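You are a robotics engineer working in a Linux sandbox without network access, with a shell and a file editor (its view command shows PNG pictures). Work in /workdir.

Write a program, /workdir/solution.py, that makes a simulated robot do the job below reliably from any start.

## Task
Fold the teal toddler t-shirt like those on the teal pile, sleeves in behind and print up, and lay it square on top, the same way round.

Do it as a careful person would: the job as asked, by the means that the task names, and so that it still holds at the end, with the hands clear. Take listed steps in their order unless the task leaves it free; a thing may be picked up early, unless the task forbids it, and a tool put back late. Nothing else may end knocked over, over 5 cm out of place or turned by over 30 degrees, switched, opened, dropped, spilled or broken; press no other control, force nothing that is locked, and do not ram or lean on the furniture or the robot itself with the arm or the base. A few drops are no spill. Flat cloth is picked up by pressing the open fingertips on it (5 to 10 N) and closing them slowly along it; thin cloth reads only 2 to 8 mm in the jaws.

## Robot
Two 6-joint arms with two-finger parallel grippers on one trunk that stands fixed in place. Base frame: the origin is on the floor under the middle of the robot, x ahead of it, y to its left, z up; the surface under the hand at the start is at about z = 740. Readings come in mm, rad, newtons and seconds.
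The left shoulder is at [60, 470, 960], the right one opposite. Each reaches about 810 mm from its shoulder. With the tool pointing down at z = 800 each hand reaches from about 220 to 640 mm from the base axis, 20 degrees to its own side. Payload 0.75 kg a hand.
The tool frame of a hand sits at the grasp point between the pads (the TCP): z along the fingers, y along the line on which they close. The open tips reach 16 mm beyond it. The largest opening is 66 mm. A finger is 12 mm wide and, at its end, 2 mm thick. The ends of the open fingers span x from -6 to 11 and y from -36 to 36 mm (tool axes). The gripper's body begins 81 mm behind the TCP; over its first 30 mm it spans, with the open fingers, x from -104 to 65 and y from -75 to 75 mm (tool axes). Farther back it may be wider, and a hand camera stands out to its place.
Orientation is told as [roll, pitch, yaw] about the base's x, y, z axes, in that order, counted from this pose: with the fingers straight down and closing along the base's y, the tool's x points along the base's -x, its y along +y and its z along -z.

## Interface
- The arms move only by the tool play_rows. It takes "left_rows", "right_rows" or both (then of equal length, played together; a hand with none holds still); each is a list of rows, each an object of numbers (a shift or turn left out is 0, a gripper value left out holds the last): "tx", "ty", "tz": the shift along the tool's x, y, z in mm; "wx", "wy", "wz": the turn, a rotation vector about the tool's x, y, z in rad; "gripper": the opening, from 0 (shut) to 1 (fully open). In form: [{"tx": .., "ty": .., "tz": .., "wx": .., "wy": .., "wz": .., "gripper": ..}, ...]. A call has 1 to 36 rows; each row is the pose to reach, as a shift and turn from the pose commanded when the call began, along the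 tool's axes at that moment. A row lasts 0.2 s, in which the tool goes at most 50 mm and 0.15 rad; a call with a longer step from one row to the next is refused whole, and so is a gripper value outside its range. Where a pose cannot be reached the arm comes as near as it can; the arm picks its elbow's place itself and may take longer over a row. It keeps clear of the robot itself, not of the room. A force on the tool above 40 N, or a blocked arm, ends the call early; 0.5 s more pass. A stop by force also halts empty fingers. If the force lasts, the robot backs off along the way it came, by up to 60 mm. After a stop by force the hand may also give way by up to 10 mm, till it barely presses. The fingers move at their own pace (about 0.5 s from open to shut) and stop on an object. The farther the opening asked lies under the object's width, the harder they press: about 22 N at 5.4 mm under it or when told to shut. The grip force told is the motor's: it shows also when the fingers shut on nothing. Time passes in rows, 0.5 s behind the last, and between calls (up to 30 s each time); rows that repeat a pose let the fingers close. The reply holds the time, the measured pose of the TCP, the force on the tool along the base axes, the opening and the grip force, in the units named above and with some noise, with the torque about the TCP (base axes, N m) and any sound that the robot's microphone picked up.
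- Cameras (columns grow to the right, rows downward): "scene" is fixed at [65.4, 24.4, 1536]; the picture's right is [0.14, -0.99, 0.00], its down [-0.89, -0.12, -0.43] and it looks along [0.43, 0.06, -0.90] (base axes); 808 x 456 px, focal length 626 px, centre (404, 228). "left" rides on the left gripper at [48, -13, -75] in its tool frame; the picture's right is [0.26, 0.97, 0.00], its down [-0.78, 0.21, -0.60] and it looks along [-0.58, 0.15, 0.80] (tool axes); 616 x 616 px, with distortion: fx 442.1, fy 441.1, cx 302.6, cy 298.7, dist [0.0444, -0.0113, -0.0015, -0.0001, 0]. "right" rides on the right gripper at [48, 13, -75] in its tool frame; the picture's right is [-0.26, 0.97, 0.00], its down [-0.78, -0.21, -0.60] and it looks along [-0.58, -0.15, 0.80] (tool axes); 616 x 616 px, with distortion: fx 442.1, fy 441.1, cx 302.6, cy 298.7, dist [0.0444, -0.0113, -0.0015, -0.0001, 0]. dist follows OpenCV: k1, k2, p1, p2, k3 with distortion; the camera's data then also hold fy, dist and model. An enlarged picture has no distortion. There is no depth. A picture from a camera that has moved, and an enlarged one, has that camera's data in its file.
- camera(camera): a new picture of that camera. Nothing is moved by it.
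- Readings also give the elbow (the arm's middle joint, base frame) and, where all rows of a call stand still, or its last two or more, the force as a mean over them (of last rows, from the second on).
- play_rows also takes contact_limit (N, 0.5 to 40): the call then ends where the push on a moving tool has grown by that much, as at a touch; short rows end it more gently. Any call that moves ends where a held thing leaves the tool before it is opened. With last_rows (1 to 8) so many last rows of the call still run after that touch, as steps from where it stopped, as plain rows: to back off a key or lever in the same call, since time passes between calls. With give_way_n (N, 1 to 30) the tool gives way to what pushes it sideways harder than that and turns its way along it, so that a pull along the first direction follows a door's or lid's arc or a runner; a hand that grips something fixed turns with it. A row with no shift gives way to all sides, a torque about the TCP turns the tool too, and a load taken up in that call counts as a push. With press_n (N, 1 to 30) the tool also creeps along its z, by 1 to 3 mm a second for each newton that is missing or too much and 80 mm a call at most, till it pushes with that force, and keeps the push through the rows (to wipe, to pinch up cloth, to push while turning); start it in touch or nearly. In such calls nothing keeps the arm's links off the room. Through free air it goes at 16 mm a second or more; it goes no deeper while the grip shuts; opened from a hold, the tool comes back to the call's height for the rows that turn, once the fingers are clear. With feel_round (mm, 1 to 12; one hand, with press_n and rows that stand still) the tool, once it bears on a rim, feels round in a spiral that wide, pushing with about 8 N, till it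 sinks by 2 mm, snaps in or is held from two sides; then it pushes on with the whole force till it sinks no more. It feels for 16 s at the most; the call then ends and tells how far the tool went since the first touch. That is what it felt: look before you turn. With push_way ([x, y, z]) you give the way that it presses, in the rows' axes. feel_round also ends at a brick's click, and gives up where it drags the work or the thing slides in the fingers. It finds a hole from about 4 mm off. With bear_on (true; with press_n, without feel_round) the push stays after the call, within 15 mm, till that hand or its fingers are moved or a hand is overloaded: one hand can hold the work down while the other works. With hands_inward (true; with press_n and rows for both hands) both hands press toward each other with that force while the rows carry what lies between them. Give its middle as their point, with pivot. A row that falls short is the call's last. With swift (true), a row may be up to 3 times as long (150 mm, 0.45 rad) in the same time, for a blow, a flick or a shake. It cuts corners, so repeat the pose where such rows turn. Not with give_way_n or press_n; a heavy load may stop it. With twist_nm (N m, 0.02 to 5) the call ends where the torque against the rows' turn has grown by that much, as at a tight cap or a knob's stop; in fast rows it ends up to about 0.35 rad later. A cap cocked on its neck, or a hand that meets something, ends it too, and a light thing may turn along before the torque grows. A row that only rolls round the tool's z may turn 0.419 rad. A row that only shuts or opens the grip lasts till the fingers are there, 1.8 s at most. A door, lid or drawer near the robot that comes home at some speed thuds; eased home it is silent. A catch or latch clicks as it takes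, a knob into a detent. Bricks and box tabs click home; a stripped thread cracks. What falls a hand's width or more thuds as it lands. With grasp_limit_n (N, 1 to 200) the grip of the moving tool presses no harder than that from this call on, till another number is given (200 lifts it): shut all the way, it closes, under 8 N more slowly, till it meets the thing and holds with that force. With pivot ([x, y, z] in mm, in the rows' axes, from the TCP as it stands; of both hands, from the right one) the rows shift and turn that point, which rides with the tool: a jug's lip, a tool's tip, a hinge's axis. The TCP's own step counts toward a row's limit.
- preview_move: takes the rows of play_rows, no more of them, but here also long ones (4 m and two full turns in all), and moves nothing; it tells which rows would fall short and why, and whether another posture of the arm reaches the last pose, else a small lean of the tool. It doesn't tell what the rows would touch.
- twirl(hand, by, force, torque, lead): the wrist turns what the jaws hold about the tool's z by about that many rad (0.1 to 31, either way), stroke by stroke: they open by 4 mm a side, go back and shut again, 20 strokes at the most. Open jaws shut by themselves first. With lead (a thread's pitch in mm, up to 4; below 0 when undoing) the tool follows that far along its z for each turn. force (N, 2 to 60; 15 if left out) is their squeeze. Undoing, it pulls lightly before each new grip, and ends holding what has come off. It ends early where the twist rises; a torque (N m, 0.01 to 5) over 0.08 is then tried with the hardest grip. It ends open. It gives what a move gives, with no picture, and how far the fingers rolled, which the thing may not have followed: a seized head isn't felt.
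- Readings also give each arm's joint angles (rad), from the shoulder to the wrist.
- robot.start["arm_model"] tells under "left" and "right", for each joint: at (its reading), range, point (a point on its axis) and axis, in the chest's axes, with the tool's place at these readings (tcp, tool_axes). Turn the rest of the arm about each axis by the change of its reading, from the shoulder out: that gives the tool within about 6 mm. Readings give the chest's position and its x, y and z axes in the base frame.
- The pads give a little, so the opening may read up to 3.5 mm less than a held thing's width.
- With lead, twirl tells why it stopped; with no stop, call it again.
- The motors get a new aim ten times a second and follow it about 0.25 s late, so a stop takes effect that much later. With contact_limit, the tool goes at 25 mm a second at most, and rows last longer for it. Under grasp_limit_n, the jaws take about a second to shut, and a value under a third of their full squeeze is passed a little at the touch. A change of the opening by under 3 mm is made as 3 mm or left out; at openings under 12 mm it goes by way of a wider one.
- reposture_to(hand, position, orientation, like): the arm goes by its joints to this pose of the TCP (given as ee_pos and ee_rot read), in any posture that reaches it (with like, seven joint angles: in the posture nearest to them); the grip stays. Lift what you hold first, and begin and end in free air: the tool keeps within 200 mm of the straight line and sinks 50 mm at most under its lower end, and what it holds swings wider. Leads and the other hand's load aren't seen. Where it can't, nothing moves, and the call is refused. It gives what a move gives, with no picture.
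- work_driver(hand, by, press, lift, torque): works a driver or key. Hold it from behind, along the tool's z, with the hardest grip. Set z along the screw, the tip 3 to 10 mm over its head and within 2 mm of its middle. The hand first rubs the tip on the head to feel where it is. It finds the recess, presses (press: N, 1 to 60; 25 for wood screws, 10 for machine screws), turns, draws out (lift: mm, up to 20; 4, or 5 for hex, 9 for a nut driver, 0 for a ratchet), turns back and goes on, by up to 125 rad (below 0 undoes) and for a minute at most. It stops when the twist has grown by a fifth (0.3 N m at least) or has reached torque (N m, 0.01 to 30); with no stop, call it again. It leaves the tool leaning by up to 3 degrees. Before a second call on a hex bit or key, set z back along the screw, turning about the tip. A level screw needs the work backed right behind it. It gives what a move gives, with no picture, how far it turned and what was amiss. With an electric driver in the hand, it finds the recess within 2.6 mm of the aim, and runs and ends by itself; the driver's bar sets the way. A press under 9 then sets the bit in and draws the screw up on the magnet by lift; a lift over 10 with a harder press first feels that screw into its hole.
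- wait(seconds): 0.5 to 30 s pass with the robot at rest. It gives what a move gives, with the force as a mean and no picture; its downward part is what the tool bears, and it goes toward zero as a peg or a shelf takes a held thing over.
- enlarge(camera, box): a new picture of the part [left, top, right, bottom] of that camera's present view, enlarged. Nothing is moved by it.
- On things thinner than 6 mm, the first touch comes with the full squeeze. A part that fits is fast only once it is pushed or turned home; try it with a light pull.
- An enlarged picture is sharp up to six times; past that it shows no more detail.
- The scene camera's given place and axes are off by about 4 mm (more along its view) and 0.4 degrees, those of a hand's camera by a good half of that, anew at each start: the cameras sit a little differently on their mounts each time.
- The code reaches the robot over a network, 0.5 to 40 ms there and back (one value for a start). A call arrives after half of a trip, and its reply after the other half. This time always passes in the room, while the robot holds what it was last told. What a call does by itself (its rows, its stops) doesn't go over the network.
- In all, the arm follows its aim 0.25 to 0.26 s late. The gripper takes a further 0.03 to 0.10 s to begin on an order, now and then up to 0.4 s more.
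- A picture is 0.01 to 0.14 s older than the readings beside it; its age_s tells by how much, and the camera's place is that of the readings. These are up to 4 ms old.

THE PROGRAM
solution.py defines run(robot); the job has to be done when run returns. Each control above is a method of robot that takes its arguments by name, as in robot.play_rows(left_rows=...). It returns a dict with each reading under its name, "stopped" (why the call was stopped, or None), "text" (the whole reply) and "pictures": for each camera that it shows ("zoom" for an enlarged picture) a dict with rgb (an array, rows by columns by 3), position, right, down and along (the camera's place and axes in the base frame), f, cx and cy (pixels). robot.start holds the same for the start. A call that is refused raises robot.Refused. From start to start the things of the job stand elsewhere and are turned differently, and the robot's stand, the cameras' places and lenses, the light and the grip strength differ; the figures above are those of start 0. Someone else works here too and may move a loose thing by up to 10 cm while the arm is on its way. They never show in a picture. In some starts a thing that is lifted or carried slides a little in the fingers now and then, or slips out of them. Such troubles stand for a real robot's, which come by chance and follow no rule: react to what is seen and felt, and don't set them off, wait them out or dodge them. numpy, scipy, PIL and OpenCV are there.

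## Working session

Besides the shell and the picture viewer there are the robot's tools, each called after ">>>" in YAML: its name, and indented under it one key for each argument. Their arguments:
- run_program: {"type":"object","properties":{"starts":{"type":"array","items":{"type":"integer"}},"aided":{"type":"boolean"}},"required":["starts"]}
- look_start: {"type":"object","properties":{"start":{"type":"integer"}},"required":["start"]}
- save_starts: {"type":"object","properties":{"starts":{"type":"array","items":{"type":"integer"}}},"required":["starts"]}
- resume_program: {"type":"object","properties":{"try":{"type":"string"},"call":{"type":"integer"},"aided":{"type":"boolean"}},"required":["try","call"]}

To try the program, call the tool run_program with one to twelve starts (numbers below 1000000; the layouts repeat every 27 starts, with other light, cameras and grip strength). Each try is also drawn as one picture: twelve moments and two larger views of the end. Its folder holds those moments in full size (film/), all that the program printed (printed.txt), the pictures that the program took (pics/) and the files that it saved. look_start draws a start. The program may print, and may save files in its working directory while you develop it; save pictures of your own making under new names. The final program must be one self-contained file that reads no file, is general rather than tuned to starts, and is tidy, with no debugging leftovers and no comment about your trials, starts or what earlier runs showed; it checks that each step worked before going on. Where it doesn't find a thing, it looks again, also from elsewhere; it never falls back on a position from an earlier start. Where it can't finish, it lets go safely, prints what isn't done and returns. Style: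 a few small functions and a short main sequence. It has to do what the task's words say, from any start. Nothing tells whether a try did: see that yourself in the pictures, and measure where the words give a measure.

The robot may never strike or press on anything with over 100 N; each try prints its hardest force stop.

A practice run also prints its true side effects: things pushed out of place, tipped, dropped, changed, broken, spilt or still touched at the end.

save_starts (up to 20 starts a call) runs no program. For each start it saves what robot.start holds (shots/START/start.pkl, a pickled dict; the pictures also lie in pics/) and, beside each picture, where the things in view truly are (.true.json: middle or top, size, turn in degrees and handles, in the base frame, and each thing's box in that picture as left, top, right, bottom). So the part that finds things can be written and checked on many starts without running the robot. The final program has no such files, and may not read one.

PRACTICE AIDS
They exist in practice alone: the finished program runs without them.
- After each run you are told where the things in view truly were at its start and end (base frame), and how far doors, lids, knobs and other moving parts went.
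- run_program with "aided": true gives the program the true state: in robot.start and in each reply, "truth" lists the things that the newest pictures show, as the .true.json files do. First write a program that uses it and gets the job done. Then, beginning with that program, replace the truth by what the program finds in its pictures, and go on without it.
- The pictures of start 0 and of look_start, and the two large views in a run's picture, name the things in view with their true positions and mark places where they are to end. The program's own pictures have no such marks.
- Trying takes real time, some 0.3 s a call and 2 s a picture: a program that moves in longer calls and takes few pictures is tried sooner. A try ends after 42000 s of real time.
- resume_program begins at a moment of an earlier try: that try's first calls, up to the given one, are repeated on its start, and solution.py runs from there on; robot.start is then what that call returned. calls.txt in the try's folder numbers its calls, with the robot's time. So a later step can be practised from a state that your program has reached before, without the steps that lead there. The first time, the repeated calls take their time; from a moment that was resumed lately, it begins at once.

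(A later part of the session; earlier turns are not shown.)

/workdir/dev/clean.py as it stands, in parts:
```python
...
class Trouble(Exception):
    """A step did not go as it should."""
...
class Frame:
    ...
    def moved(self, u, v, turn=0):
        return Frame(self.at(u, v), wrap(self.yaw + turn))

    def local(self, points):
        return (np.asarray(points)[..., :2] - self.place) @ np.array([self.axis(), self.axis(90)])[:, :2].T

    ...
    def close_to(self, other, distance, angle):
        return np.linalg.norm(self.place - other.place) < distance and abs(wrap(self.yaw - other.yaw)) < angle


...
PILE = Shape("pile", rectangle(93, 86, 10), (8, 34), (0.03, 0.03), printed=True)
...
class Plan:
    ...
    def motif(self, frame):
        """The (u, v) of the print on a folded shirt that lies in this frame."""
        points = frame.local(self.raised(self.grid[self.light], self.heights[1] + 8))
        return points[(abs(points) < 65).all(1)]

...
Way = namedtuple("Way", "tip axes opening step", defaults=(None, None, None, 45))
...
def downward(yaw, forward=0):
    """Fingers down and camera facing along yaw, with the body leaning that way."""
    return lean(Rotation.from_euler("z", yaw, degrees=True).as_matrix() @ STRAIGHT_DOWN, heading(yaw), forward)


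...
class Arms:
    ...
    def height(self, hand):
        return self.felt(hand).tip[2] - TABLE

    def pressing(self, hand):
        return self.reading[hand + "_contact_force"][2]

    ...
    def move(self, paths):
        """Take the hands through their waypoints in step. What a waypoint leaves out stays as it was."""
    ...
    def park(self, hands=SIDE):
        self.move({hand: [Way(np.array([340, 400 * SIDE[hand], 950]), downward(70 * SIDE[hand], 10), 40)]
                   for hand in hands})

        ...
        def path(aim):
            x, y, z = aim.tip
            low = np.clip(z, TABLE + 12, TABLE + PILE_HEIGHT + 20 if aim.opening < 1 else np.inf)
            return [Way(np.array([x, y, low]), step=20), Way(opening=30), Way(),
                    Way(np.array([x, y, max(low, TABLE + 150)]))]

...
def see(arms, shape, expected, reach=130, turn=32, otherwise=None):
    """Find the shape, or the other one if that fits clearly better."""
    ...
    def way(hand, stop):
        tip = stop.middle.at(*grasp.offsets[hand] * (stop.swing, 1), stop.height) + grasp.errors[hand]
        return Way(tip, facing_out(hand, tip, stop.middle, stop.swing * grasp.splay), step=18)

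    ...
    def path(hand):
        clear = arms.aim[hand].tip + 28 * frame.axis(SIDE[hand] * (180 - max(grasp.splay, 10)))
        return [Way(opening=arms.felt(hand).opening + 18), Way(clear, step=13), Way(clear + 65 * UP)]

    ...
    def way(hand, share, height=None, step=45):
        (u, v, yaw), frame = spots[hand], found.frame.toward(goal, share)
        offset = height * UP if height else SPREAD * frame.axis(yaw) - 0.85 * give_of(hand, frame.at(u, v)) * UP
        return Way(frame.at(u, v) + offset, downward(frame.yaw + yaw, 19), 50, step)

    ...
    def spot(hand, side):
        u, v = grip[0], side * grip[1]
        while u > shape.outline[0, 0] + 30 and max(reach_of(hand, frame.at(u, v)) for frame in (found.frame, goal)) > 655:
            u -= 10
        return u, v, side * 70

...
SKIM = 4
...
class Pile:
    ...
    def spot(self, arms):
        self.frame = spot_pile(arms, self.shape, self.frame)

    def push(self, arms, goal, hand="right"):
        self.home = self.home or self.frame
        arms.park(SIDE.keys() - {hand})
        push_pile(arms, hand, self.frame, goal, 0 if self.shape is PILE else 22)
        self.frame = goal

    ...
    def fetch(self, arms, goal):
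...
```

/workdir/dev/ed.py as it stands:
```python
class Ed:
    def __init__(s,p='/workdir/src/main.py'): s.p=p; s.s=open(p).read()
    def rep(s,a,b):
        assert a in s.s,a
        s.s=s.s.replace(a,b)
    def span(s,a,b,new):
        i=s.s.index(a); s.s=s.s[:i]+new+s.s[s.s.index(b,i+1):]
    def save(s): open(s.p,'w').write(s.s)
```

```bash
cd /workdir && awk '/fetch/{f=1} f' runs/038_start324/log.txt | grep -v push_pile | cut -c1-200 | head -90; ls runs/038_start324/*.png | tail -40
```

```text
#129 t=196.9 fetch.spot.spot_pile.look_down R [ 334 -351  890] e=[-1  0  1] F=[-10  -2  -1] g=65.6/0  
#130 pic right fetch.spot.spot_pile.look_down teal t:[575.0, 1.0, 752.0],None c=[[647.0, 38.0, 749.0], [646.0, -5.0, 749.0]] n=[674.0, 12.0, 742.0] folded:[360.0, -351.0, 770.0],-108.0 folded:[366.0, 
   motif 1417
   find pile [0.84 1.  ] exp [ 363. -359.] -15 -> [ 360. -363.] -16.5 size [174. 163.]
   push right [ 360. -363.] -17 -> [332. -26.] 5
#146 pic scene fetch.see teal t:[575.0, 1.0, 752.0],None c=[[647.0, 38.0, 749.0], [646.0, -5.0, 749.0]] n=[674.0, 12.0, 742.0] folded:[368.0, -25.0, 770.0],-87.0 folded:[377.0, -31.0, 750.0],-88.0
   motif 1304
   find pile [0.98 0.92] exp [332. -26.] 5 -> [376. -29.] 2.6 size [182. 172.]
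#147 t=224.7 fetch.spot.spot_pile.look_down R [346 -31 890] e=[2 0 3] F=[-14 -17  -2] g=63.5/0  
#148 pic right fetch.spot.spot_pile.look_down teal t:[575.0, 1.0, 752.0],None c=[[647.0, 38.0, 749.0], [646.0, -5.0, 749.0]] n=[674.0, 12.0, 742.0] folded:[368.0, -25.0, 770.0],-87.0 folded:[377.0, -3
   motif 1352
   find pile [0.83 0.87] exp [376. -29.] 3 -> [381. -34.] 1.7 size [181. 159.]
   push right [381. -34.] 2 -> [332. -26.] 5
#157 pic scene fetch.see teal t:[496.0, -5.0, 752.0],None c=[[576.0, 20.0, 749.0], [567.0, -24.0, 749.0]] n=[595.0, -13.0, 742.0] folded:[303.0, -15.0, 770.0],-88.0 folded:[310.0, -23.0, 750.0],-89.0
   find pile [0.88 0.85] exp [332. -26.] 5 -> None
#159 pic scene fetch.see teal t:[496.0, -5.0, 752.0],None c=[[576.0, 20.0, 749.0], [567.0, -24.0, 749.0]] n=[595.0, -13.0, 742.0] folded:[303.0, -15.0, 770.0],-88.0 folded:[310.0, -23.0, 750.0],-89.0
   find pile [0.88 0.85] exp [332. -26.] 5 -> None
#160 t=242.7 fetch.see.look_down R [302 -29 890] e=[2 0 7] F=[-13 -17  -4] g=66.0/0  
#161 pic right fetch.see.look_down
   find pile [0.71 0.8 ] exp [332. -26.] 5 -> None
TROUBLE fetch.see the pile is not to be seen
#163 t=247.4 let_go L [340 400 950] e=[ 0 -1 -1] F=[6 2 1] g=29.8/0 R [ 340 -400  950] e=[-1  0 -4] F=[ 9  0 -1] g=30.2/0  
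#165 t=251.1 fetch.spot.spot_pile.look_down R [302 -29 890] e=[4 0 1] F=[-12 -17  -3] g=66.0/0  
#166 pic right fetch.spot.spot_pile.look_down teal t:[496.0, -5.0, 752.0],None c=[[576.0, 20.0, 749.0], [567.0, -24.0, 749.0]] n=[595.0, -13.0, 742.0] folded:[303.0, -15.0, 770.0],-88.0 folded:[310.0,
   find pile [0.68 0.85] exp [332. -26.] 5 -> None
#167 t=254.0 fetch.spot.spot_pile.look_down R [ 400 -400 1030] e=[ 0  1 -8] F=[-1  0 -6] g=66.0/0  
#168 pic right fetch.spot.spot_pile.look_down teal t:[496.0, -5.0, 752.0],None c=[[576.0, 20.0, 749.0], [567.0, -24.0, 749.0]] n=[595.0, -13.0, 742.0]
   find pile None exp [ 430. -400.] 0 -> None
#169 t=255.7 fetch.spot.spot_pile.look_down R [ 400 -540 1030] e=[-3 -2 -5] F=[-10   2  -5] g=66.0/0  
#170 pic right fetch.spot.spot_pile.look_down teal t:[496.0, -5.0, 752.0],None c=[[576.0, 20.0, 749.0], [567.0, -24.0, 749.0]] n=[595.0, -13.0, 742.0]
   find pile None exp [ 430. -540.] 0 -> None
#171 t=258.0 fetch.spot.spot_pile.look_down R [ 400 -260 1030] e=[ 0 -4  5] F=[-15  -7  -6] g=66.0/0  
#172 pic right fetch.spot.spot_pile.look_down teal t:[496.0, -5.0, 752.0],None c=[[576.0, 20.0, 749.0], [567.0, -24.0, 749.0]] n=[595.0, -13.0, 742.0] folded:[303.0, -15.0, 770.0],-88.0 folded:[310.0,
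   find pile None exp [ 430. -260.] 0 -> None
#173 t=259.6 fetch.spot.spot_pile.look_down R [ 300 -400 1030] e=[4 1 1] F=[11  2  4] g=66.0/0  
#174 pic right fetch.spot.spot_pile.look_down teal t:[496.0, -5.0, 752.0],None c=[[576.0, 20.0, 749.0], [567.0, -24.0, 749.0]] n=[595.0, -13.0, 742.0]
   find pile None exp [ 330. -400.] 0 -> None
#175 t=261.5 fetch.spot.spot_pile.look_down R [ 490 -400 1030] e=[-1  2  2] F=[-16  -2  -8] g=66.0/0  
#176 pic right fetch.spot.spot_pile.look_down teal t:[496.0, -5.0, 752.0],None c=[[576.0, 20.0, 749.0], [567.0, -24.0, 749.0]] n=[595.0, -13.0, 742.0]
   find pile None exp [ 520. -400.] 0 -> None
#177 t=264.2 fetch.spot.spot_pile.look_down R [ 300  -60 1030] e=[ 1 -4  5] F=[-10 -13  -6] g=66.0/0  
#178 pic right fetch.spot.spot_pile.look_down teal t:[496.0, -5.0, 752.0],None c=[[576.0, 20.0, 749.0], [567.0, -24.0, 749.0]] n=[595.0, -13.0, 742.0] folded:[303.0, -15.0, 770.0],-88.0 folded:[310.0,
   find pile [0.98 0.86] exp [330. -60.] 0 -> None
TROUBLE fetch.spot.spot_pile the pile is not to be seen
#179 t=265.9 let_go L [340 400 950] e=[ 0 -1 -1] F=[-3  0 -4] g=29.8/0 R [ 300  -60 1030] e=[ 1 -4  5] F=[-7 -9 -2] g=30.0/0  
#181 t=271.2 fetch.spot.spot_pile.look_down R [302 -29 890] e=[ 2 -2  4] F=[-13 -17  -3] g=66.0/0  
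#182 pic right fetch.spot.spot_pile.look_down teal t:[496.0, -5.0, 752.0],None c=[[576.0, 20.0, 749.0], [567.0, -24.0, 749.0]] n=[595.0, -13.0, 742.0] folded:[303.0, -15.0, 770.0],-88.0 folded:[310.0,
   find pile [0.7  0.87] exp [332. -26.] 5 -> None
#183 t=274.1 fetch.spot.spot_pile.look_down R [ 400 -400 1030] e=[ 1  3 -9] F=[ 0  1 -6] g=66.0/0  
#184 pic right fetch.spot.spot_pile.look_down teal t:[496.0, -5.0, 752.0],None c=[[576.0, 20.0, 749.0], [567.0, -24.0, 749.0]] n=[595.0, -13.0, 742.0]
   find pile None exp [ 430. -400.] 0 -> None
#185 t=275.8 fetch.spot.spot_pile.look_down R [ 400 -540 1030] e=[-1  5 -7] F=[5 1 0] g=66.0/0  
#186 pic right fetch.spot.spot_pile.look_down teal t:[496.0, -5.0, 752.0],None c=[[576.0, 20.0, 749.0], [567.0, -24.0, 749.0]] n=[595.0, -13.0, 742.0]
   find pile None exp [ 430. -540.] 0 -> None
#187 t=278.1 fetch.spot.spot_pile.look_down R [ 400 -260 1030] e=[3 0 3] F=[-14  -8  -6] g=66.0/0  
#188 pic right fetch.spot.spot_pile.look_down teal t:[496.0, -5.0, 752.0],None c=[[576.0, 20.0, 749.0], [567.0, -24.0, 749.0]] n=[595.0, -13.0, 742.0] folded:[303.0, -15.0, 770.0],-88.0 folded:[310.0,
   find pile None exp [ 430. -260.] 0 -> None
#189 t=279.8 fetch.spot.spot_pile.look_down R [ 300 -400 1030] e=[ 5  0 -5] F=[12  4  3] g=66.0/0  
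#190 pic right fetch.spot.spot_pile.look_down teal t:[496.0, -5.0, 752.0],None c=[[576.0, 20.0, 749.0], [567.0, -24.0, 749.0]] n=[595.0, -13.0, 742.0]
   find pile None exp [ 330. -400.] 0 -> None
#191 t=281.7 fetch.spot.spot_pile.look_down R [ 490 -400 1030] e=[ 0  1 -3] F=[-16  -2  -7] g=66.0/0  
#192 pic right fetch.spot.spot_pile.look_down teal t:[496.0, -5.0, 752.0],None c=[[576.0, 20.0, 749.0], [567.0, -24.0, 749.0]] n=[595.0, -13.0, 742.0]
   find pile None exp [ 520. -400.] 0 -> None
#193 t=284.4 fetch.spot.spot_pile.look_down R [ 300  -60 1030] e=[ 2 -1  4] F=[-10 -13  -7] g=66.0/0  
#194 pic right fetch.spot.spot_pile.look_down teal t:[496.0, -5.0, 752.0],None c=[[576.0, 20.0, 749.0], [567.0, -24.0, 749.0]] n=[595.0, -13.0, 742.0] folded:[303.0, -15.0, 770.0],-88.0 folded:[310.0,
   find pile [0.98 0.86] exp [330. -60.] 0 -> None
TROUBLE fetch.spot.spot_pile the pile is not to be seen
#195 t=286.2 let_go L [340 400 950] e=[ 0 -1  0] F=[ 0  0 -2] g=29.8/0 R [ 300  -60 1030] e=[2 0 4] F=[-11 -14  -7] g=30.0/0  
#197 t=291.5 put_back.spot.spot_pile.look_down R [302 -29 890] e=[4 0 3] F=[-13 -17  -2] g=66.0/0  
#198 pic right put_back.spot.spot_pile.look_down teal t:[496.0, -5.0, 752.0],None c=[[576.0, 20.0, 749.0], [567.0, -24.0, 749.0]] n=[595.0, -13.0, 742.0] folded:[303.0, -15.0, 770.0],-88.0 folded:[310
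   find pile [0.7  0.86] exp [332. -26.] 5 -> None
#199 t=294.4 put_back.spot.spot_pile.look_down R [ 400 -400 1030] e=[  2   0 -13] F=[ 0  0 -6] g=66.0/0  
#200 pic right put_back.spot.spot_pile.look_down teal t:[496.0, -5.0, 752.0],None c=[[576.0, 20.0, 749.0], [567.0, -24.0, 749.0]] n=[595.0, -13.0, 742.0]
   find pile None exp [ 430. -400.] 0 -> None
#201 t=296.1 put_back.spot.spot_pile.look_down R [ 400 -540 1030] e=[ 0  1 -4] F=[-10   2  -6] g=66.0/0  
#202 pic right put_back.spot.spot_pile.look_down teal t:[496.0, -5.0, 752.0],None c=[[576.0, 20.0, 749.0], [567.0, -24.0, 749.0]] n=[595.0, -13.0, 742.0]
   find pile None exp [ 430. -540.] 0 -> None
#203 t=298.4 put_back.spot.spot_pile.look_down R [ 400 -260 1030] e=[ 2 -2  4] F=[-15  -8  -7] g=66.0/0  
#204 pic right put_back.spot.spot_pile.look_down teal t:[496.0, -5.0, 752.0],None c=[[576.0, 20.0, 749.0], [567.0, -24.0, 749.0]] n=[595.0, -13.0, 742.0] folded:[303.0, -15.0, 770.0],-88.0 folded:[310
   find pile None exp [ 430. -260.] 0 -> None
#205 t=300.2 put_back.spot.spot_pile.look_down R [ 300 -400 1030] e=[ 4  0 -4] F=[12  3  3] g=66.0/0  
#206 pic right put_back.spot.spot_pile.look_down teal t:[496.0, -5.0, 752.0],None c=[[576.0, 20.0, 749.0], [567.0, -24.0, 749.0]] n=[595.0, -13.0, 742.0]
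   find pile None exp [ 330. -400.] 0 -> None
#207 t=302.1 put_back.spot.spot_pile.look_down R [ 490 -400 1030] e=[1 2 3] F=[-15  -2  -6] g=66.0/0  
#208 pic right put_back.spot.spot_pile.look_down teal t:[496.0, -5.0, 752.0],None c=[[576.0, 20.0, 749.0], [567.0, -24.0, 749.0]] n=[595.0, -13.0, 742.0]
   find pile None exp [ 520. -400.] 0 -> None
#209 t=304.8 put_back.spot.spot_pile.look_down R [ 300  -60 1030] e=[-1 -5  4] F=[-10 -13  -6] g=66.0/0  
#210 pic right put_back.spot.spot_pile.look_down teal t:[496.0, -5.0, 752.0],None c=[[576.0, 20.0, 749.0], [567.0, -24.0, 749.0]] n=[595.0, -13.0, 742.0] folded:[303.0, -15.0, 770.0],-88.0 folded:[310
   find pile [0.98 0.86] exp [330. -60.] 0 -> None
TROUBLE put_back.spot.spot_pile the pile is not to be seen
runs/038_start324/159_s_fetch.see.png
runs/038_start324/161_r_fetch.see.look_down.png
runs/038_start324/166_r_fetch.spot.spot_pile.look_down.png
runs/038_start324/168_r_fetch.spot.spot_pile.look_down.png
runs/038_start324/170_r_fetch.spot.spot_pile.look_down.png
runs/038_start324/172_r_fetch.spot.spot_pile.look_down.png
runs/038_start324/174_r_fetch.spot.spot_pile.look_down.png
runs/038_start324/176_r_fetch.spot.spot_pile.look_down.png
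runs/038_start324/178_r_fetch.spot.spot_pile.look_down.png
runs/038_start324/182_r_fetch.spot.spot_pile.look_down.png
runs/038_start324/184_r_fetch.spot.spot_pile.look_down.png
runs/038_start324/186_r_fetch.spot.spot_pile.look_down.png
runs/038_start324/188_r_fetch.spot.spot_pile.look_down.png
runs/038_start324/190_r_fetch.spot.spot_pile.look_down.png
runs/038_start324/192_r_fetch.spot.spot_pile.look_down.png
runs/038_start324/194_r_fetch.spot.spot_pile.look_down.png
runs/038_start324/198_r_put_back.spot.spot_pile.look_down.png
runs/038_start324/200_r_put_back.spot.spot_pile.look_down.png
runs/038_start324/202_r_put_back.spot.spot_pile.look_down.png
runs/038_start324/204_r_put_back.spot.spot_pile.look_down.png
runs/038_start324/206_r_put_back.spot.spot_pile.look_down.png
runs/038_start324/208_r_put_back.spot.spot_pile.look_down.png
runs/038_start324/210_r_put_back.spot.spot_pile.look_down.png
runs/038_start324/214_r_put_back.spot.spot_pile.look_down.png
runs/038_start324/216_r_put_back.spot.spot_pile.look_down.png
runs/038_start324/218_r_put_back.spot.spot_pile.look_down.png
runs/038_start324/220_r_put_back.spot.spot_pile.look_down.png
runs/038_start324/222_r_put_back.spot.spot_pile.look_down.png
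runs/038_start324/224_r_put_back.spot.spot_pile.look_down.png
runs/038_start324/226_r_put_back.spot.spot_pile.look_down.png
runs/038_start324/230_r_put_back.spot.spot_pile.look_down.png
runs/038_start324/232_r_put_back.spot.spot_pile.look_down.png
runs/038_start324/234_r_put_back.spot.spot_pile.look_down.png
runs/038_start324/236_r_put_back.spot.spot_pile.look_down.png
runs/038_start324/238_r_put_back.spot.spot_pile.look_down.png
runs/038_start324/240_r_put_back.spot.spot_pile.look_down.png
runs/038_start324/242_r_put_back.spot.spot_pile.look_down.png
runs/038_start324/film.png
runs/038_start324/fold_in_half.png
runs/038_start324/strip.png
```

```bash
cd /workdir && grep -B12 -A3 "TROUBLE fold_in_half.pinch" runs/038_start279/log.txt | cut -c1-260; echo; grep -B10 -A3 "TROUBLE fold_in.pinch" runs/038_start307/log.txt | cut -c1-260; echo; grep -B14 -A8 "TROUBLE lay_on_pile.release" runs/038_start279/log.txt | cut -c1-300; echo; grep -E "fetch.push" runs/038_start324/log.txt | sed 's/.push.push_pile.push_pile//' | cut -c1-120; for r in 036 037 038; do for d in runs/${r}_start*; do echo -n "$d "; grep -A2 "pic scene fetch.see" $d/log.txt | grep "find pile" | head -1; done; done
```

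```text
   edge -2.6
   edge 4.2
   edge -2.2
   edge 1.2
#84 t=125.8 fold_in_half.pinch L [578  69 762] e=[-2  2  4] F=[-13   8   5] g=39.2/0 R [573 -80 762] e=[-1 -1  6] F=[-14 -10   4] g=40.4/0  
#85 pic scene fold_in_half.pinch.check_unmoved teal t:[421.0, -7.0, 747.0],None c=[[226.0, -33.0, 750.0], [234.0, 25.0, 749.0]] n=[600.0, -15.0, 742.0] folded:[477.0, -403.0, 750.0],-75.0 folded:[474.0, -417.0, 770.0],-74.0
#86 pic left fold_in_half.pinch
   edge -15.0
   edge 6.4
#87 pic right fold_in_half.pinch
   edge 7.7
   edge 3.1
TROUBLE fold_in_half.pinch stopped in row 6 (left hand): the force on the tool passed its limit at 40 N (the readings are from after the stop); the commanded pose is now the measured one
#88 t=127.9 fold_in_half.pinch L [582  58 730] e=[ 4 -2 22] F=[12 -8  1] g=41.2/0 R [572 -91 730] e=[-1  3 10] F=[-9 -5  1] g=40.4/0 stopped in row 6 (left hand): the force on the tool passed its limit at 40 N (the readings are from after the stop); the comman
#89 t=134.7 let_go L [586  55 890] e=[ -3   2 -23] F=[-2  1 -7] g=29.8/0 R [571 -89 890] e=[ -2   0 -22] F=[ 1  1 -7] g=30.4/0  
#91 pic scene fold_in_half.see teal t:[427.0, -6.0, 746.0],None c=[[231.0, -29.0, 750.0], [240.0, 29.0, 749.0]] n=[604.0, -16.0, 742.0] folded:[474.0, -417.0, 770.0],-74.0 folded:[477.0, -403.0, 750.0],-75.0

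   edge -0.8
#23 t=33.9 fold_in.pinch L [267 126 756] e=[4 0 6] F=[-2  6  4] g=33.2/0  
#24 pic scene fold_in.pinch.check_unmoved teal t:[454.0, 8.0, 742.0],None c=[[260.0, -157.0, 742.0], [239.0, 144.0, 743.0]] n=[631.0, 21.0, 742.0] folded:[440.0, -382.0, 770.0],-74.0 folded:[443.0, -372.0, 750.0],-76.0
#25 pic left fold_in.pinch
   edge 3.9
   edge 14.6
#26 t=35.6 fold_in.pinch L [258 140 735] e=[ 3 -4  8] F=[ 1 -2  4] g=33.2/0  
#27 t=36.6 fold_in.pinch.press_lightly L [258 140 733] e=[ 3 -4  8] F=[ 1 -2  5] g=33.2/0  
#28 t=37.5 fold_in.pinch.press_lightly L [258 140 731] e=[ 3 -4  8] F=[1 0 9] g=33.2/0  
#29 t=38.4 fold_in.pinch.press_lightly L [258 140 729] e=[ 3 -4 11] F=[-2  1 16] g=33.6/1  
TROUBLE fold_in.pinch stopped in row 4 (left hand): the force on the tool passed its limit at 45 N (the readings are from after the stop); the commanded pose is now the measured one
#30 t=39.5 fold_in.pinch L [260 123 729] e=[ 3 11  9] F=[ 2 -5  0] g=3.1/6 stopped in row 4 (left hand): the force on the tool passed its limit at 45 N (the readings are from after the stop); the commanded pose is now the measured one 
#31 t=41.7 let_go L [263 134 890] e=[-5  7 -9] F=[-1  0 -7] g=30.1/0 R [ 340 -400  950] e=[ 2  0 -3] F=[-3 -1 -2] g=30.4/0  
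#33 pic scene see teal t:[450.0, 11.0, 742.0],None c=[[253.0, -149.0, 742.0], [247.0, 142.0, 746.0]] n=[630.0, 22.0, 742.0] folded:[440.0, -382.0, 770.0],-74.0 folded:[443.0, -372.0, 750.0],-76.0

   edge 3.7
   edge 0.7
#176 t=263.0 lay_on_pile.pinch L [469  43 730] e=[ 5 -3 21] F=[-9 10 13] g=40.2/0 R [498 -92 730] e=[ 2  1 12] F=[-10  -8   8] g=40.2/0  
#177 t=263.9 lay_on_pile.pinch.press_lightly R [498 -92 726] e=[ 3  2 15] F=[-8 -6  8] g=40.0/0  
#178 t=264.9 lay_on_pile.pinch.press_lightly R [498 -92 722] e=[ 6  4 18] F=[-6 -4 11] g=40.0/0  
#179 t=266.6 lay_on_pile.pinch L [489  46 730] e=[ 2 -9 24] F=[-13   9  13] g=5.6/16 R [518 -89 722] e=[ 4  7 20] F=[-14  -9  10] g=7.8/17  
#182 t=270.7 lay_on_pile.carry.carry L [323  18 875] e=[  1   2 -10] F=[ 10 -14  -3] g=5.4/16 R [ 355 -118  875] e=[ 1  0 -9] F=[ 9 10 -5] g=7.0/15  
#183 snap c=[[437.0, 0.0, 754.0], [445.0, -70.0, 757.0]] n=[452.0, -49.0, 743.0]
#184 t=272.9 lay_on_pile.carry.carry L [259   6 803] e=[ 5 -1 10] F=[ 2 -3  4] g=5.2/16 R [ 291 -130  803] e=[4 2 9] F=[1 1 5] g=7.0/14  
#185 pic scene lay_on_pile teal t:[343.0, -48.0, 796.0],None c=[[415.0, 3.0, 786.0], [427.0, -67.0, 787.0]] n=[437.0, -43.0, 774.0] folded:[318.0, -47.0, 770.0],-82.0 folded:[324.0, -51.0, 750.0],-81.0
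   motif 1323
   top [42. -6.]
#186 t=274.1 lay_on_pile.carry.carry L [221   3 799] e=[6 1 0] F=[  5 -10   2] g=5.4/16 R [ 253 -133  799] e=[ 2 -2 -6] F=[ 7  9 -5] g=7.2/15  
#187 snap c=[[381.0, 0.0, 790.0], [392.0, -69.0, 790.0]] n=[406.0, -45.0, 783.0]
TROUBLE lay_on_pile.release stopped in row 4 (left hand): the arm was blocked (arm near the robot's body); the commanded pose is now the measured one
#188 t=275.6 lay_on_pile.release L [193   3 864] e=[ 22   3 -68] F=[-5  8  0] g=23.2/0 R [ 227 -143  864] e=[ 20   5 -69] F=[-7 -7  3] g=25.2/0 stopped in row 4 (left hand): the arm was blocked (arm near the robot's body); the commanded pose is now the measured one 
#189 t=277.5 lay_on_pile.release.let_go L [215   6 890] e=[  1   4 -16] F=[ 0  2 -7] g=30.4/0 R [ 247 -138  890] e=[ -1  -2 -16] F=[ 1  1 -7] g=30.2/0  
#192 pic scene check_square.see teal t:[306.0, -50.0, 792.0],None c=[[381.0, 0.0, 790.0], [392.0, -69.0, 790.0]] n=[405.0, -44.0, 783.0]
   motif 1228
   find pile with the shirt on it [0.98 1.  ] exp [317. -45.] 10 -> [315. -50.] 9.3 size [181. 182.]
#193 t=283.3 put_back.spot.spot_pile.look_down R [287 -51 890] e=[ 3 -1  0] F=[-11 -16  -1] g=64.0/0  
#194 pic right put_back.spot.spot_pile.look_down teal t:[306.0, -50.0, 792.0],None c=[[381.0, 0.0, 790.0], [392.0, -69.0, 790.0]] n=[405.0, -44.0, 783.0]
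   motif 1407

#132 t=202.9 fetch R [ 319 -501  736] e=[5 5 4] F=[3 0 9] g=65.6/0  
#133 t=203.9 fetch.press_lightly R [ 319 -501  734] e=[5 5 6] F=[ 2 -1 16] g=65.7/0  
#134 t=204.6 fetch R [ 319 -501  744] e=[ 0  6 -4] F=[ 8 -2 -9] g=65.7/0  
#135 t=205.6 fetch R [ 325 -480  744] e=[-5  5 -3] F=[-4  0 -6] g=65.6/0  
#136 t=206.5 fetch R [ 331 -460  747] e=[-3  4 -2] F=[-4 -1 -4] g=65.6/0  
#137 t=208.0 fetch R [ 347 -404  747] e=[1 3 3] F=[-8 -3  4] g=65.6/0  
#138 t=209.2 fetch R [ 356 -357  743] e=[2 1 6] F=[-8 -8  8] g=65.5/0  
#139 t=210.3 fetch R [ 361 -308  739] e=[ 6 -2  9] F=[ -6 -12  13] g=65.5/0  
#140 t=211.4 fetch R [ 361 -259  736] e=[10 -2 12] F=[ -5 -13  15] g=65.6/0  
#141 t=212.6 fetch R [ 358 -211  734] e=[13 -4 15] F=[ -5 -15  18] g=65.6/0  
#142 t=213.7 fetch R [ 351 -163  731] e=[14 -4 17] F=[ -5 -16  19] g=65.6/0  
#143 t=214.9 fetch R [ 340 -116  728] e=[15 -3 20] F=[ -6 -19  20] g=65.6/1  
#144 t=219.2 fetch R [ 343 -146  890] e=[ -1  -1 -10] F=[ 1  2 -5] g=65.6/0  
#150 t=230.3 fetch R [534 -29 736] e=[ 3  9 18] F=[12 12 13] g=65.7/0  
#151 t=231.2 fetch R [534 -29 758] e=[0 3 3] F=[-18 -16   3] g=66.0/0  
#152 t=232.1 fetch R [512 -30 758] e=[2 0 1] F=[7 6 0] g=66.0/0  
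#153 t=233.1 fetch R [491 -31 757] e=[ 3 -3 -6] F=[17 15  0] g=65.9/0  
#154 t=234.4 fetch R [430 -17 762] e=[  3  -5 -13] F=[16 18 -4] g=66.0/0  
#155 t=236.3 fetch R [460 -14 890] e=[ -2   0 -21] F=[-3 -2 -6] g=66.0/0  
runs/036_start192    find pile [0.91 1.  ] exp [331. -15.] 1 -> [322. -31.] 0.3 size [178. 168.]
runs/036_start244    find pile [1. 1.] exp [331.  -6.] -2 -> [329.  -9.] 3.0 size [187. 174.]
runs/036_start270    find pile [1. 1.] exp [331. -23.] 4 -> [324. -28.] 4.9 size [180. 167.]
runs/036_start272    find pile [1. 1.] exp [336. -52.] 15 -> [346. -44.] 14.3 size [178. 170.]
runs/036_start274    find pile [1. 1.] exp [331. -23.] 4 -> [320. -35.] 8.6 size [182. 169.]
runs/036_start275    find pile [1. 1.] exp [336. -52.] 15 -> [342. -51.] 18.4 size [181. 172.]
runs/036_start276    find pile [0.96 1.  ] exp [336. -52.] 15 -> [339. -50.] 21.7 size [181. 172.]
runs/036_start277    find pile [1. 1.] exp [336. -52.] 15 -> [342. -57.] 19.5 size [182. 165.]
runs/036_start278    find pile [1. 1.] exp [332. -28.] 6 -> [329. -30.] 12.7 size [178. 170.]
runs/036_start279    find pile [0.99 1.  ] exp [336. -52.] 15 -> [355. -46.] 13.3 size [178. 165.]
runs/036_start280    find pile [1. 1.] exp [336. -52.] 15 -> [339. -47.] 20.9 size [181. 171.]
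runs/036_start282    find pile [1. 1.] exp [332. -30.] 7 -> [343. -26.] 10.3 size [179. 174.]
runs/037_start275    find pile [1. 1.] exp [336. -52.] 15 -> [338. -52.] 20.2 size [181. 173.]
runs/037_start279    find pile [0.95 1.  ] exp [336. -52.] 15 -> [358. -47.] 13.0 size [179. 165.]
runs/037_start297    find pile [1. 1.] exp [332. -26.] 5 -> [352. -30.] 6.3 size [186. 168.]
runs/037_start298    find pile [1. 1.] exp [331.  -9.] -1 -> [311. -17.] 4.8 size [180. 173.]
runs/037_start300    find pile [1. 1.] exp [331. -15.] 1 -> [329. -22.] -1.5 size [179. 170.]
runs/037_start301    find pile [1. 1.] exp [331. -22.] 4 -> [330. -28.] 12.2 size [177. 173.]
runs/037_start303    find pile [1. 1.] exp [336. -52.] 15 -> [331. -62.] 21.8 size [177. 170.]
runs/037_start304    find pile [1. 1.] exp [336. -52.] 15 -> [335. -55.] 20.8 size [180. 162.]
runs/037_start307    find pile [1. 1.] exp [336. -52.] 15 -> [345. -53.] 20.8 size [177. 172.]
runs/037_start308    find pile [1. 1.] exp [336. -52.] 15 -> [339. -55.] 26.0 size [180. 165.]
runs/037_start309    find pile [1. 1.] exp [332. -31.] 7 -> [339. -28.] 12.0 size [175. 171.]
runs/037_start310    find pile [0.91 1.  ] exp [331. -12.] 0 -> [363. -26.] -1.5 size [178. 170.]
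runs/038_start274    find pile [1. 1.] exp [331. -23.] 4 -> [331. -21.] 11.9 size [181. 171.]
runs/038_start275    find pile [1. 1.] exp [336. -52.] 15 -> [337. -57.] 19.1 size [182. 173.]
runs/038_start279    find pile [0.96 0.93] exp [336. -52.] 15 -> [376. -42.] 12.0 size [180. 165.]
runs/038_start300    find pile [1. 1.] exp [331. -15.] 1 -> [341. -17.] -2.0 size [178. 170.]
runs/038_start303    find pile [1. 1.] exp [336. -52.] 15 -> [330. -68.] 22.1 size [177. 170.]
runs/038_start307    find pile [1. 1.] exp [336. -52.] 15 -> [346. -53.] 19.2 size [178. 173.]
runs/038_start324    find pile [0.98 0.92] exp [332. -26.] 5 -> [376. -29.] 2.6 size [182. 172.]
runs/038_start325    find pile [1. 1.] exp [331.  -8.] -2 -> [329.   2.] 6.5 size [178. 167.]
runs/038_start326    find pile [1. 1.] exp [336. -51.] 15 -> [340. -44.] 14.2 size [176. 166.]
runs/038_start331    find pile [1. 1.] exp [336. -52.] 15 -> [345. -50.] 21.2 size [178. 165.]
runs/038_start332    find pile [0.98 1.  ] exp [332. -28.] 6 -> [320. -33.] 13.2 size [177. 165.]
runs/038_start336    find pile [1. 1.] exp [332. -31.] 7 -> [351. -19.] 7.9 size [178. 171.]
```

```bash
cd /workdir && python3 dev/g.py 038 all '*lay_on_pile.see*:-1,*s_lay_on_pile:-1,*check_square*,*put_back.spot*:-1' 8 240 170; python3 dev/fin.py '038*' check_square
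```

```text
038_start274
  158_s_check_square.see.pkl   pile [340.0, -14.0, 770.0] 12 | 179x175 yaw   1 far -28 near   8 L  -3 R  -0 top 809 neck [82. -6.]
038_start275
  157_s_check_square.see.pkl   pile [341.0, -62.0, 750.0] 17 | 169x183 yaw   2 far -26 near  -4 L   3 R  -1 top 809 neck [84. 15.]
038_start279

038_start300
  165_s_check_square.see.pkl   pile [347.0, -16.0, 770.0] -2 | 177x181 yaw   4 far -22 near  -1 L  -2 R  -4 top 810 neck [89.  3.]
038_start303
  157_s_check_square.see.pkl   pile [339.0, -62.0, 750.0] 22 | 175x170 yaw   3 far -25 near   0 L  12 R -17 top 812 neck [88.  5.]
038_start307
  172_s_check_square.see.pkl   pile [343.0, -39.0, 770.0] 20 | 177x170 yaw  -3 far -15 near  -7 L -14 R   8 top 819 neck [ 85. -16.]
038_start324

038_start325
  157_s_check_square.see.pkl   pile [330.0, 4.0, 770.0] 6 | 174x180 yaw  -2 far -25 near  -0 L  -2 R   2 top 810 neck [84. -4.]
038_start326
  156_s_check_square.see.pkl   pile [351.0, -43.0, 770.0] 14 | 173x181 yaw   0 far -30 near   4 L  -5 R   0 top 810 neck [80.  9.]
038_start331
  179_s_check_square.see.pkl   pile [337.0, -46.0, 770.0] 20 | 172x171 yaw  -4 far -23 near  -4 L   6 R -17 top 814 neck [77. 12.]
038_start332
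  158_s_check_square.see.pkl   pile [318.0, -32.0, 770.0] 13 | 170x177 yaw   1 far -22 near  -8 L   7 R  -9 top 810 neck [88. 19.]
038_start336
  164_s_check_square.see.pkl   pile [356.0, -22.0, 770.0] 8 | 177x168 yaw  -5 far -18 near  -5 L -21 R   9 top 812 neck [ 81. -15.]
```

View /workdir/m.png

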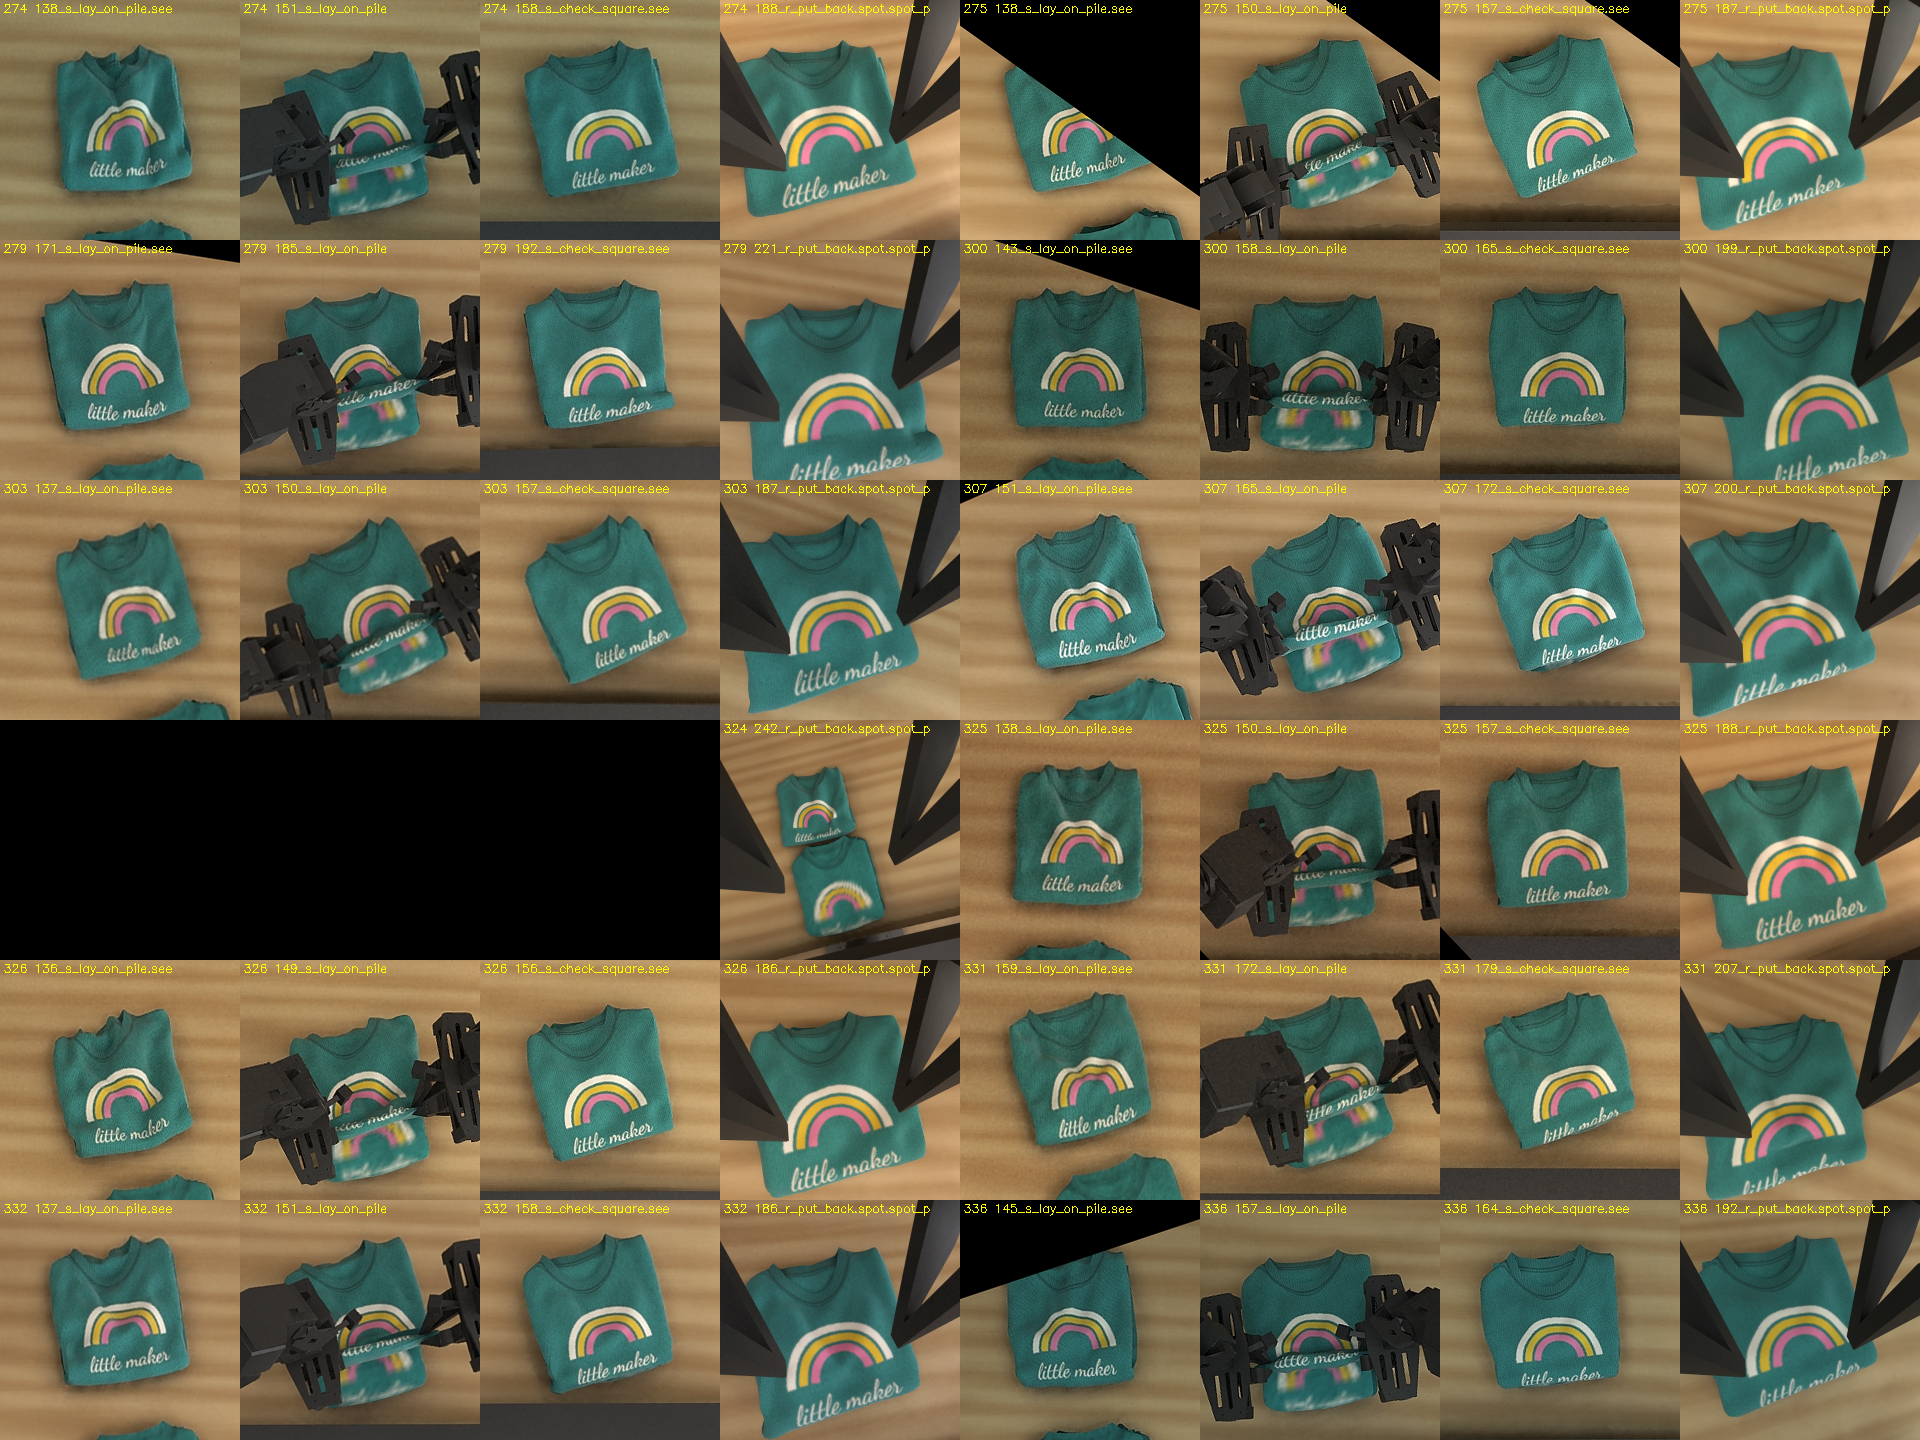

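```bash
cd /workdir && python3 - <<'E'
import glob,re,collections,numpy as np
# first-descent force and number of adjusting rounds per pinch
st=collections.defaultdict(list)
for f in glob.glob('runs/03[78]_start*/log.txt'):
    L=[l for l in open(f) if l.startswith('#') and ' t=' in l]
    for i,l in enumerate(L):
        w=l.split()[2]
        if w.endswith('pinch'):
            for m in re.finditer(r'([LR]) \[\s*(-?\d+)\s+(-?\d+)\s+(\d+)\] e=\[(.*?)\] F=\[(.*?)\] g=([\d.]+)',l):
                if int(m[4])<740 and float(m[7])>20:
                    n=0
                    while i+1+n<len(L) and 'press_lightly' in L[i+1+n]: n+=1
                    key=(w,m[1],'near' if int(m[2])<330 else 'far')
                    st[key].append((int(m[6].split()[2]),n))
for k,v in sorted(st.items()):
    v=np.array(v); print(k,len(v),'F pct',np.percentile(v[:,0],[0,10,50,90,100]),'rounds',np.bincount(v[:,1]))
E
```

```text
('fold_in.pinch', 'L', 'far') 24 F pct [ 9.  10.  12.  14.4 17. ] rounds [20  4]
('fold_in.pinch', 'L', 'near') 25 F pct [ 4.  4.  6. 11. 18.] rounds [ 5 15  4  1]
('fold_in.pinch', 'R', 'far') 24 F pct [ 9.  10.3 13.  15.7 20. ] rounds [21  3]
('fold_in.pinch', 'R', 'near') 24 F pct [ 4.   5.   7.5 13.7 16. ] rounds [ 8 14  2]
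('fold_in_half.pinch', 'L', 'far') 25 F pct [ 1.  8. 12. 16. 17.] rounds [14  9  2]
('fold_in_half.pinch', 'R', 'far') 25 F pct [ 1.   8.8 12.  15.6 18. ] rounds [14  9  2]
('lay_on_pile.pinch', 'L', 'far') 23 F pct [ 5.   7.2 12.  16.6 17. ] rounds [6 9 6 2]
('lay_on_pile.pinch', 'R', 'far') 23 F pct [ 6.  8. 13. 18. 22.] rounds [6 9 6 2]
```

```bash
cd /workdir && python3 - <<'E'
import sys; sys.path.insert(0,'dev')
from ed import Ed
e=Ed()
e.rep('''    run_up, ahead = 54 if side else 24, Way(axes=downward(0))''','''    run_up, ahead = 54 if side % 180 else 26, Way(axes=downward(0))''')
e.rep('''        arms.move({hand: [way(share, gap, height, 18)]})
        height +=''','''        arms.move({hand: [way(share, gap, height, 18)]})
        if arms.pressing(hand) > 9:
            level = arms.height(hand) + SKIM
        height +=''')
e.rep('''    and their height is set right after each short stretch.''','''    and their height is set right after each short stretch, higher where they touch the table again.''')
e.span('''    def fetch(self''','''    def put_back''','''    def fetch(self, arms, goal):
        """Push the pile sideways into the goal's line. How far along that line it ends doesn't matter."""
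        for _ in range(3):
            self.spot(arms)
            self.push(arms, goal)
            arms.park()
            self.frame = see(arms, PILE, goal).frame
            goal = goal.moved(goal.local(self.frame.place)[0], 0)
            if self.frame.close_to(goal, 35, 18):
                return
        raise Trouble("the pile has not come within reach")

''')
e.rep('''    if seen < 0.28 or agreement < 0.87 or shape.printed and len(plan.motif(frame)) < 150:
        return None''','''    if seen < 0.28 or agreement < (0.8 if shape.printed else 0.87) or shape.printed and len(plan.motif(frame)) < 150:
        return None''')
e.save()
E
grep -h "find " runs/03[678]_start*/log.txt | grep -E "folded shirt \[|pile" | grep -v "half-folded" | grep -E "\-> None" | grep -v "None exp" | cut -c1-120 | sort | uniq -c | sort -rn | head -30
```

```text
      5    find pile [0.98 0.86] exp [330. -60.] 0 -> None
      2    find pile [0.88 0.85] exp [332. -26.] 5 -> None
      2    find folded shirt [0.84 0.69] exp [562.   2.] 10 -> None
      2    find folded shirt [0.83 0.69] exp [562.   2.] 10 -> None
      1    find pile [0.71 0.81] exp [332. -26.] 5 -> None
      1    find pile [0.71 0.8 ] exp [332. -26.] 5 -> None
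      1    find pile [0.7  0.87] exp [332. -26.] 5 -> None
      1    find pile [0.7  0.86] exp [332. -26.] 5 -> None
      1    find pile [0.69 0.84] exp [332. -26.] 5 -> None
      1    find pile [0.68 0.85] exp [332. -26.] 5 -> None
      1    find folded shirt [0.8  0.64] exp [573.  44.] 22 -> None
      1    find folded shirt [0.79 0.64] exp [573.  44.] 22 -> None
      1    find folded shirt [0.67 0.76] exp [562.  19.] 19 -> None
      1    find folded shirt [0.65 0.79] exp [562.   2.] 11 -> None
```

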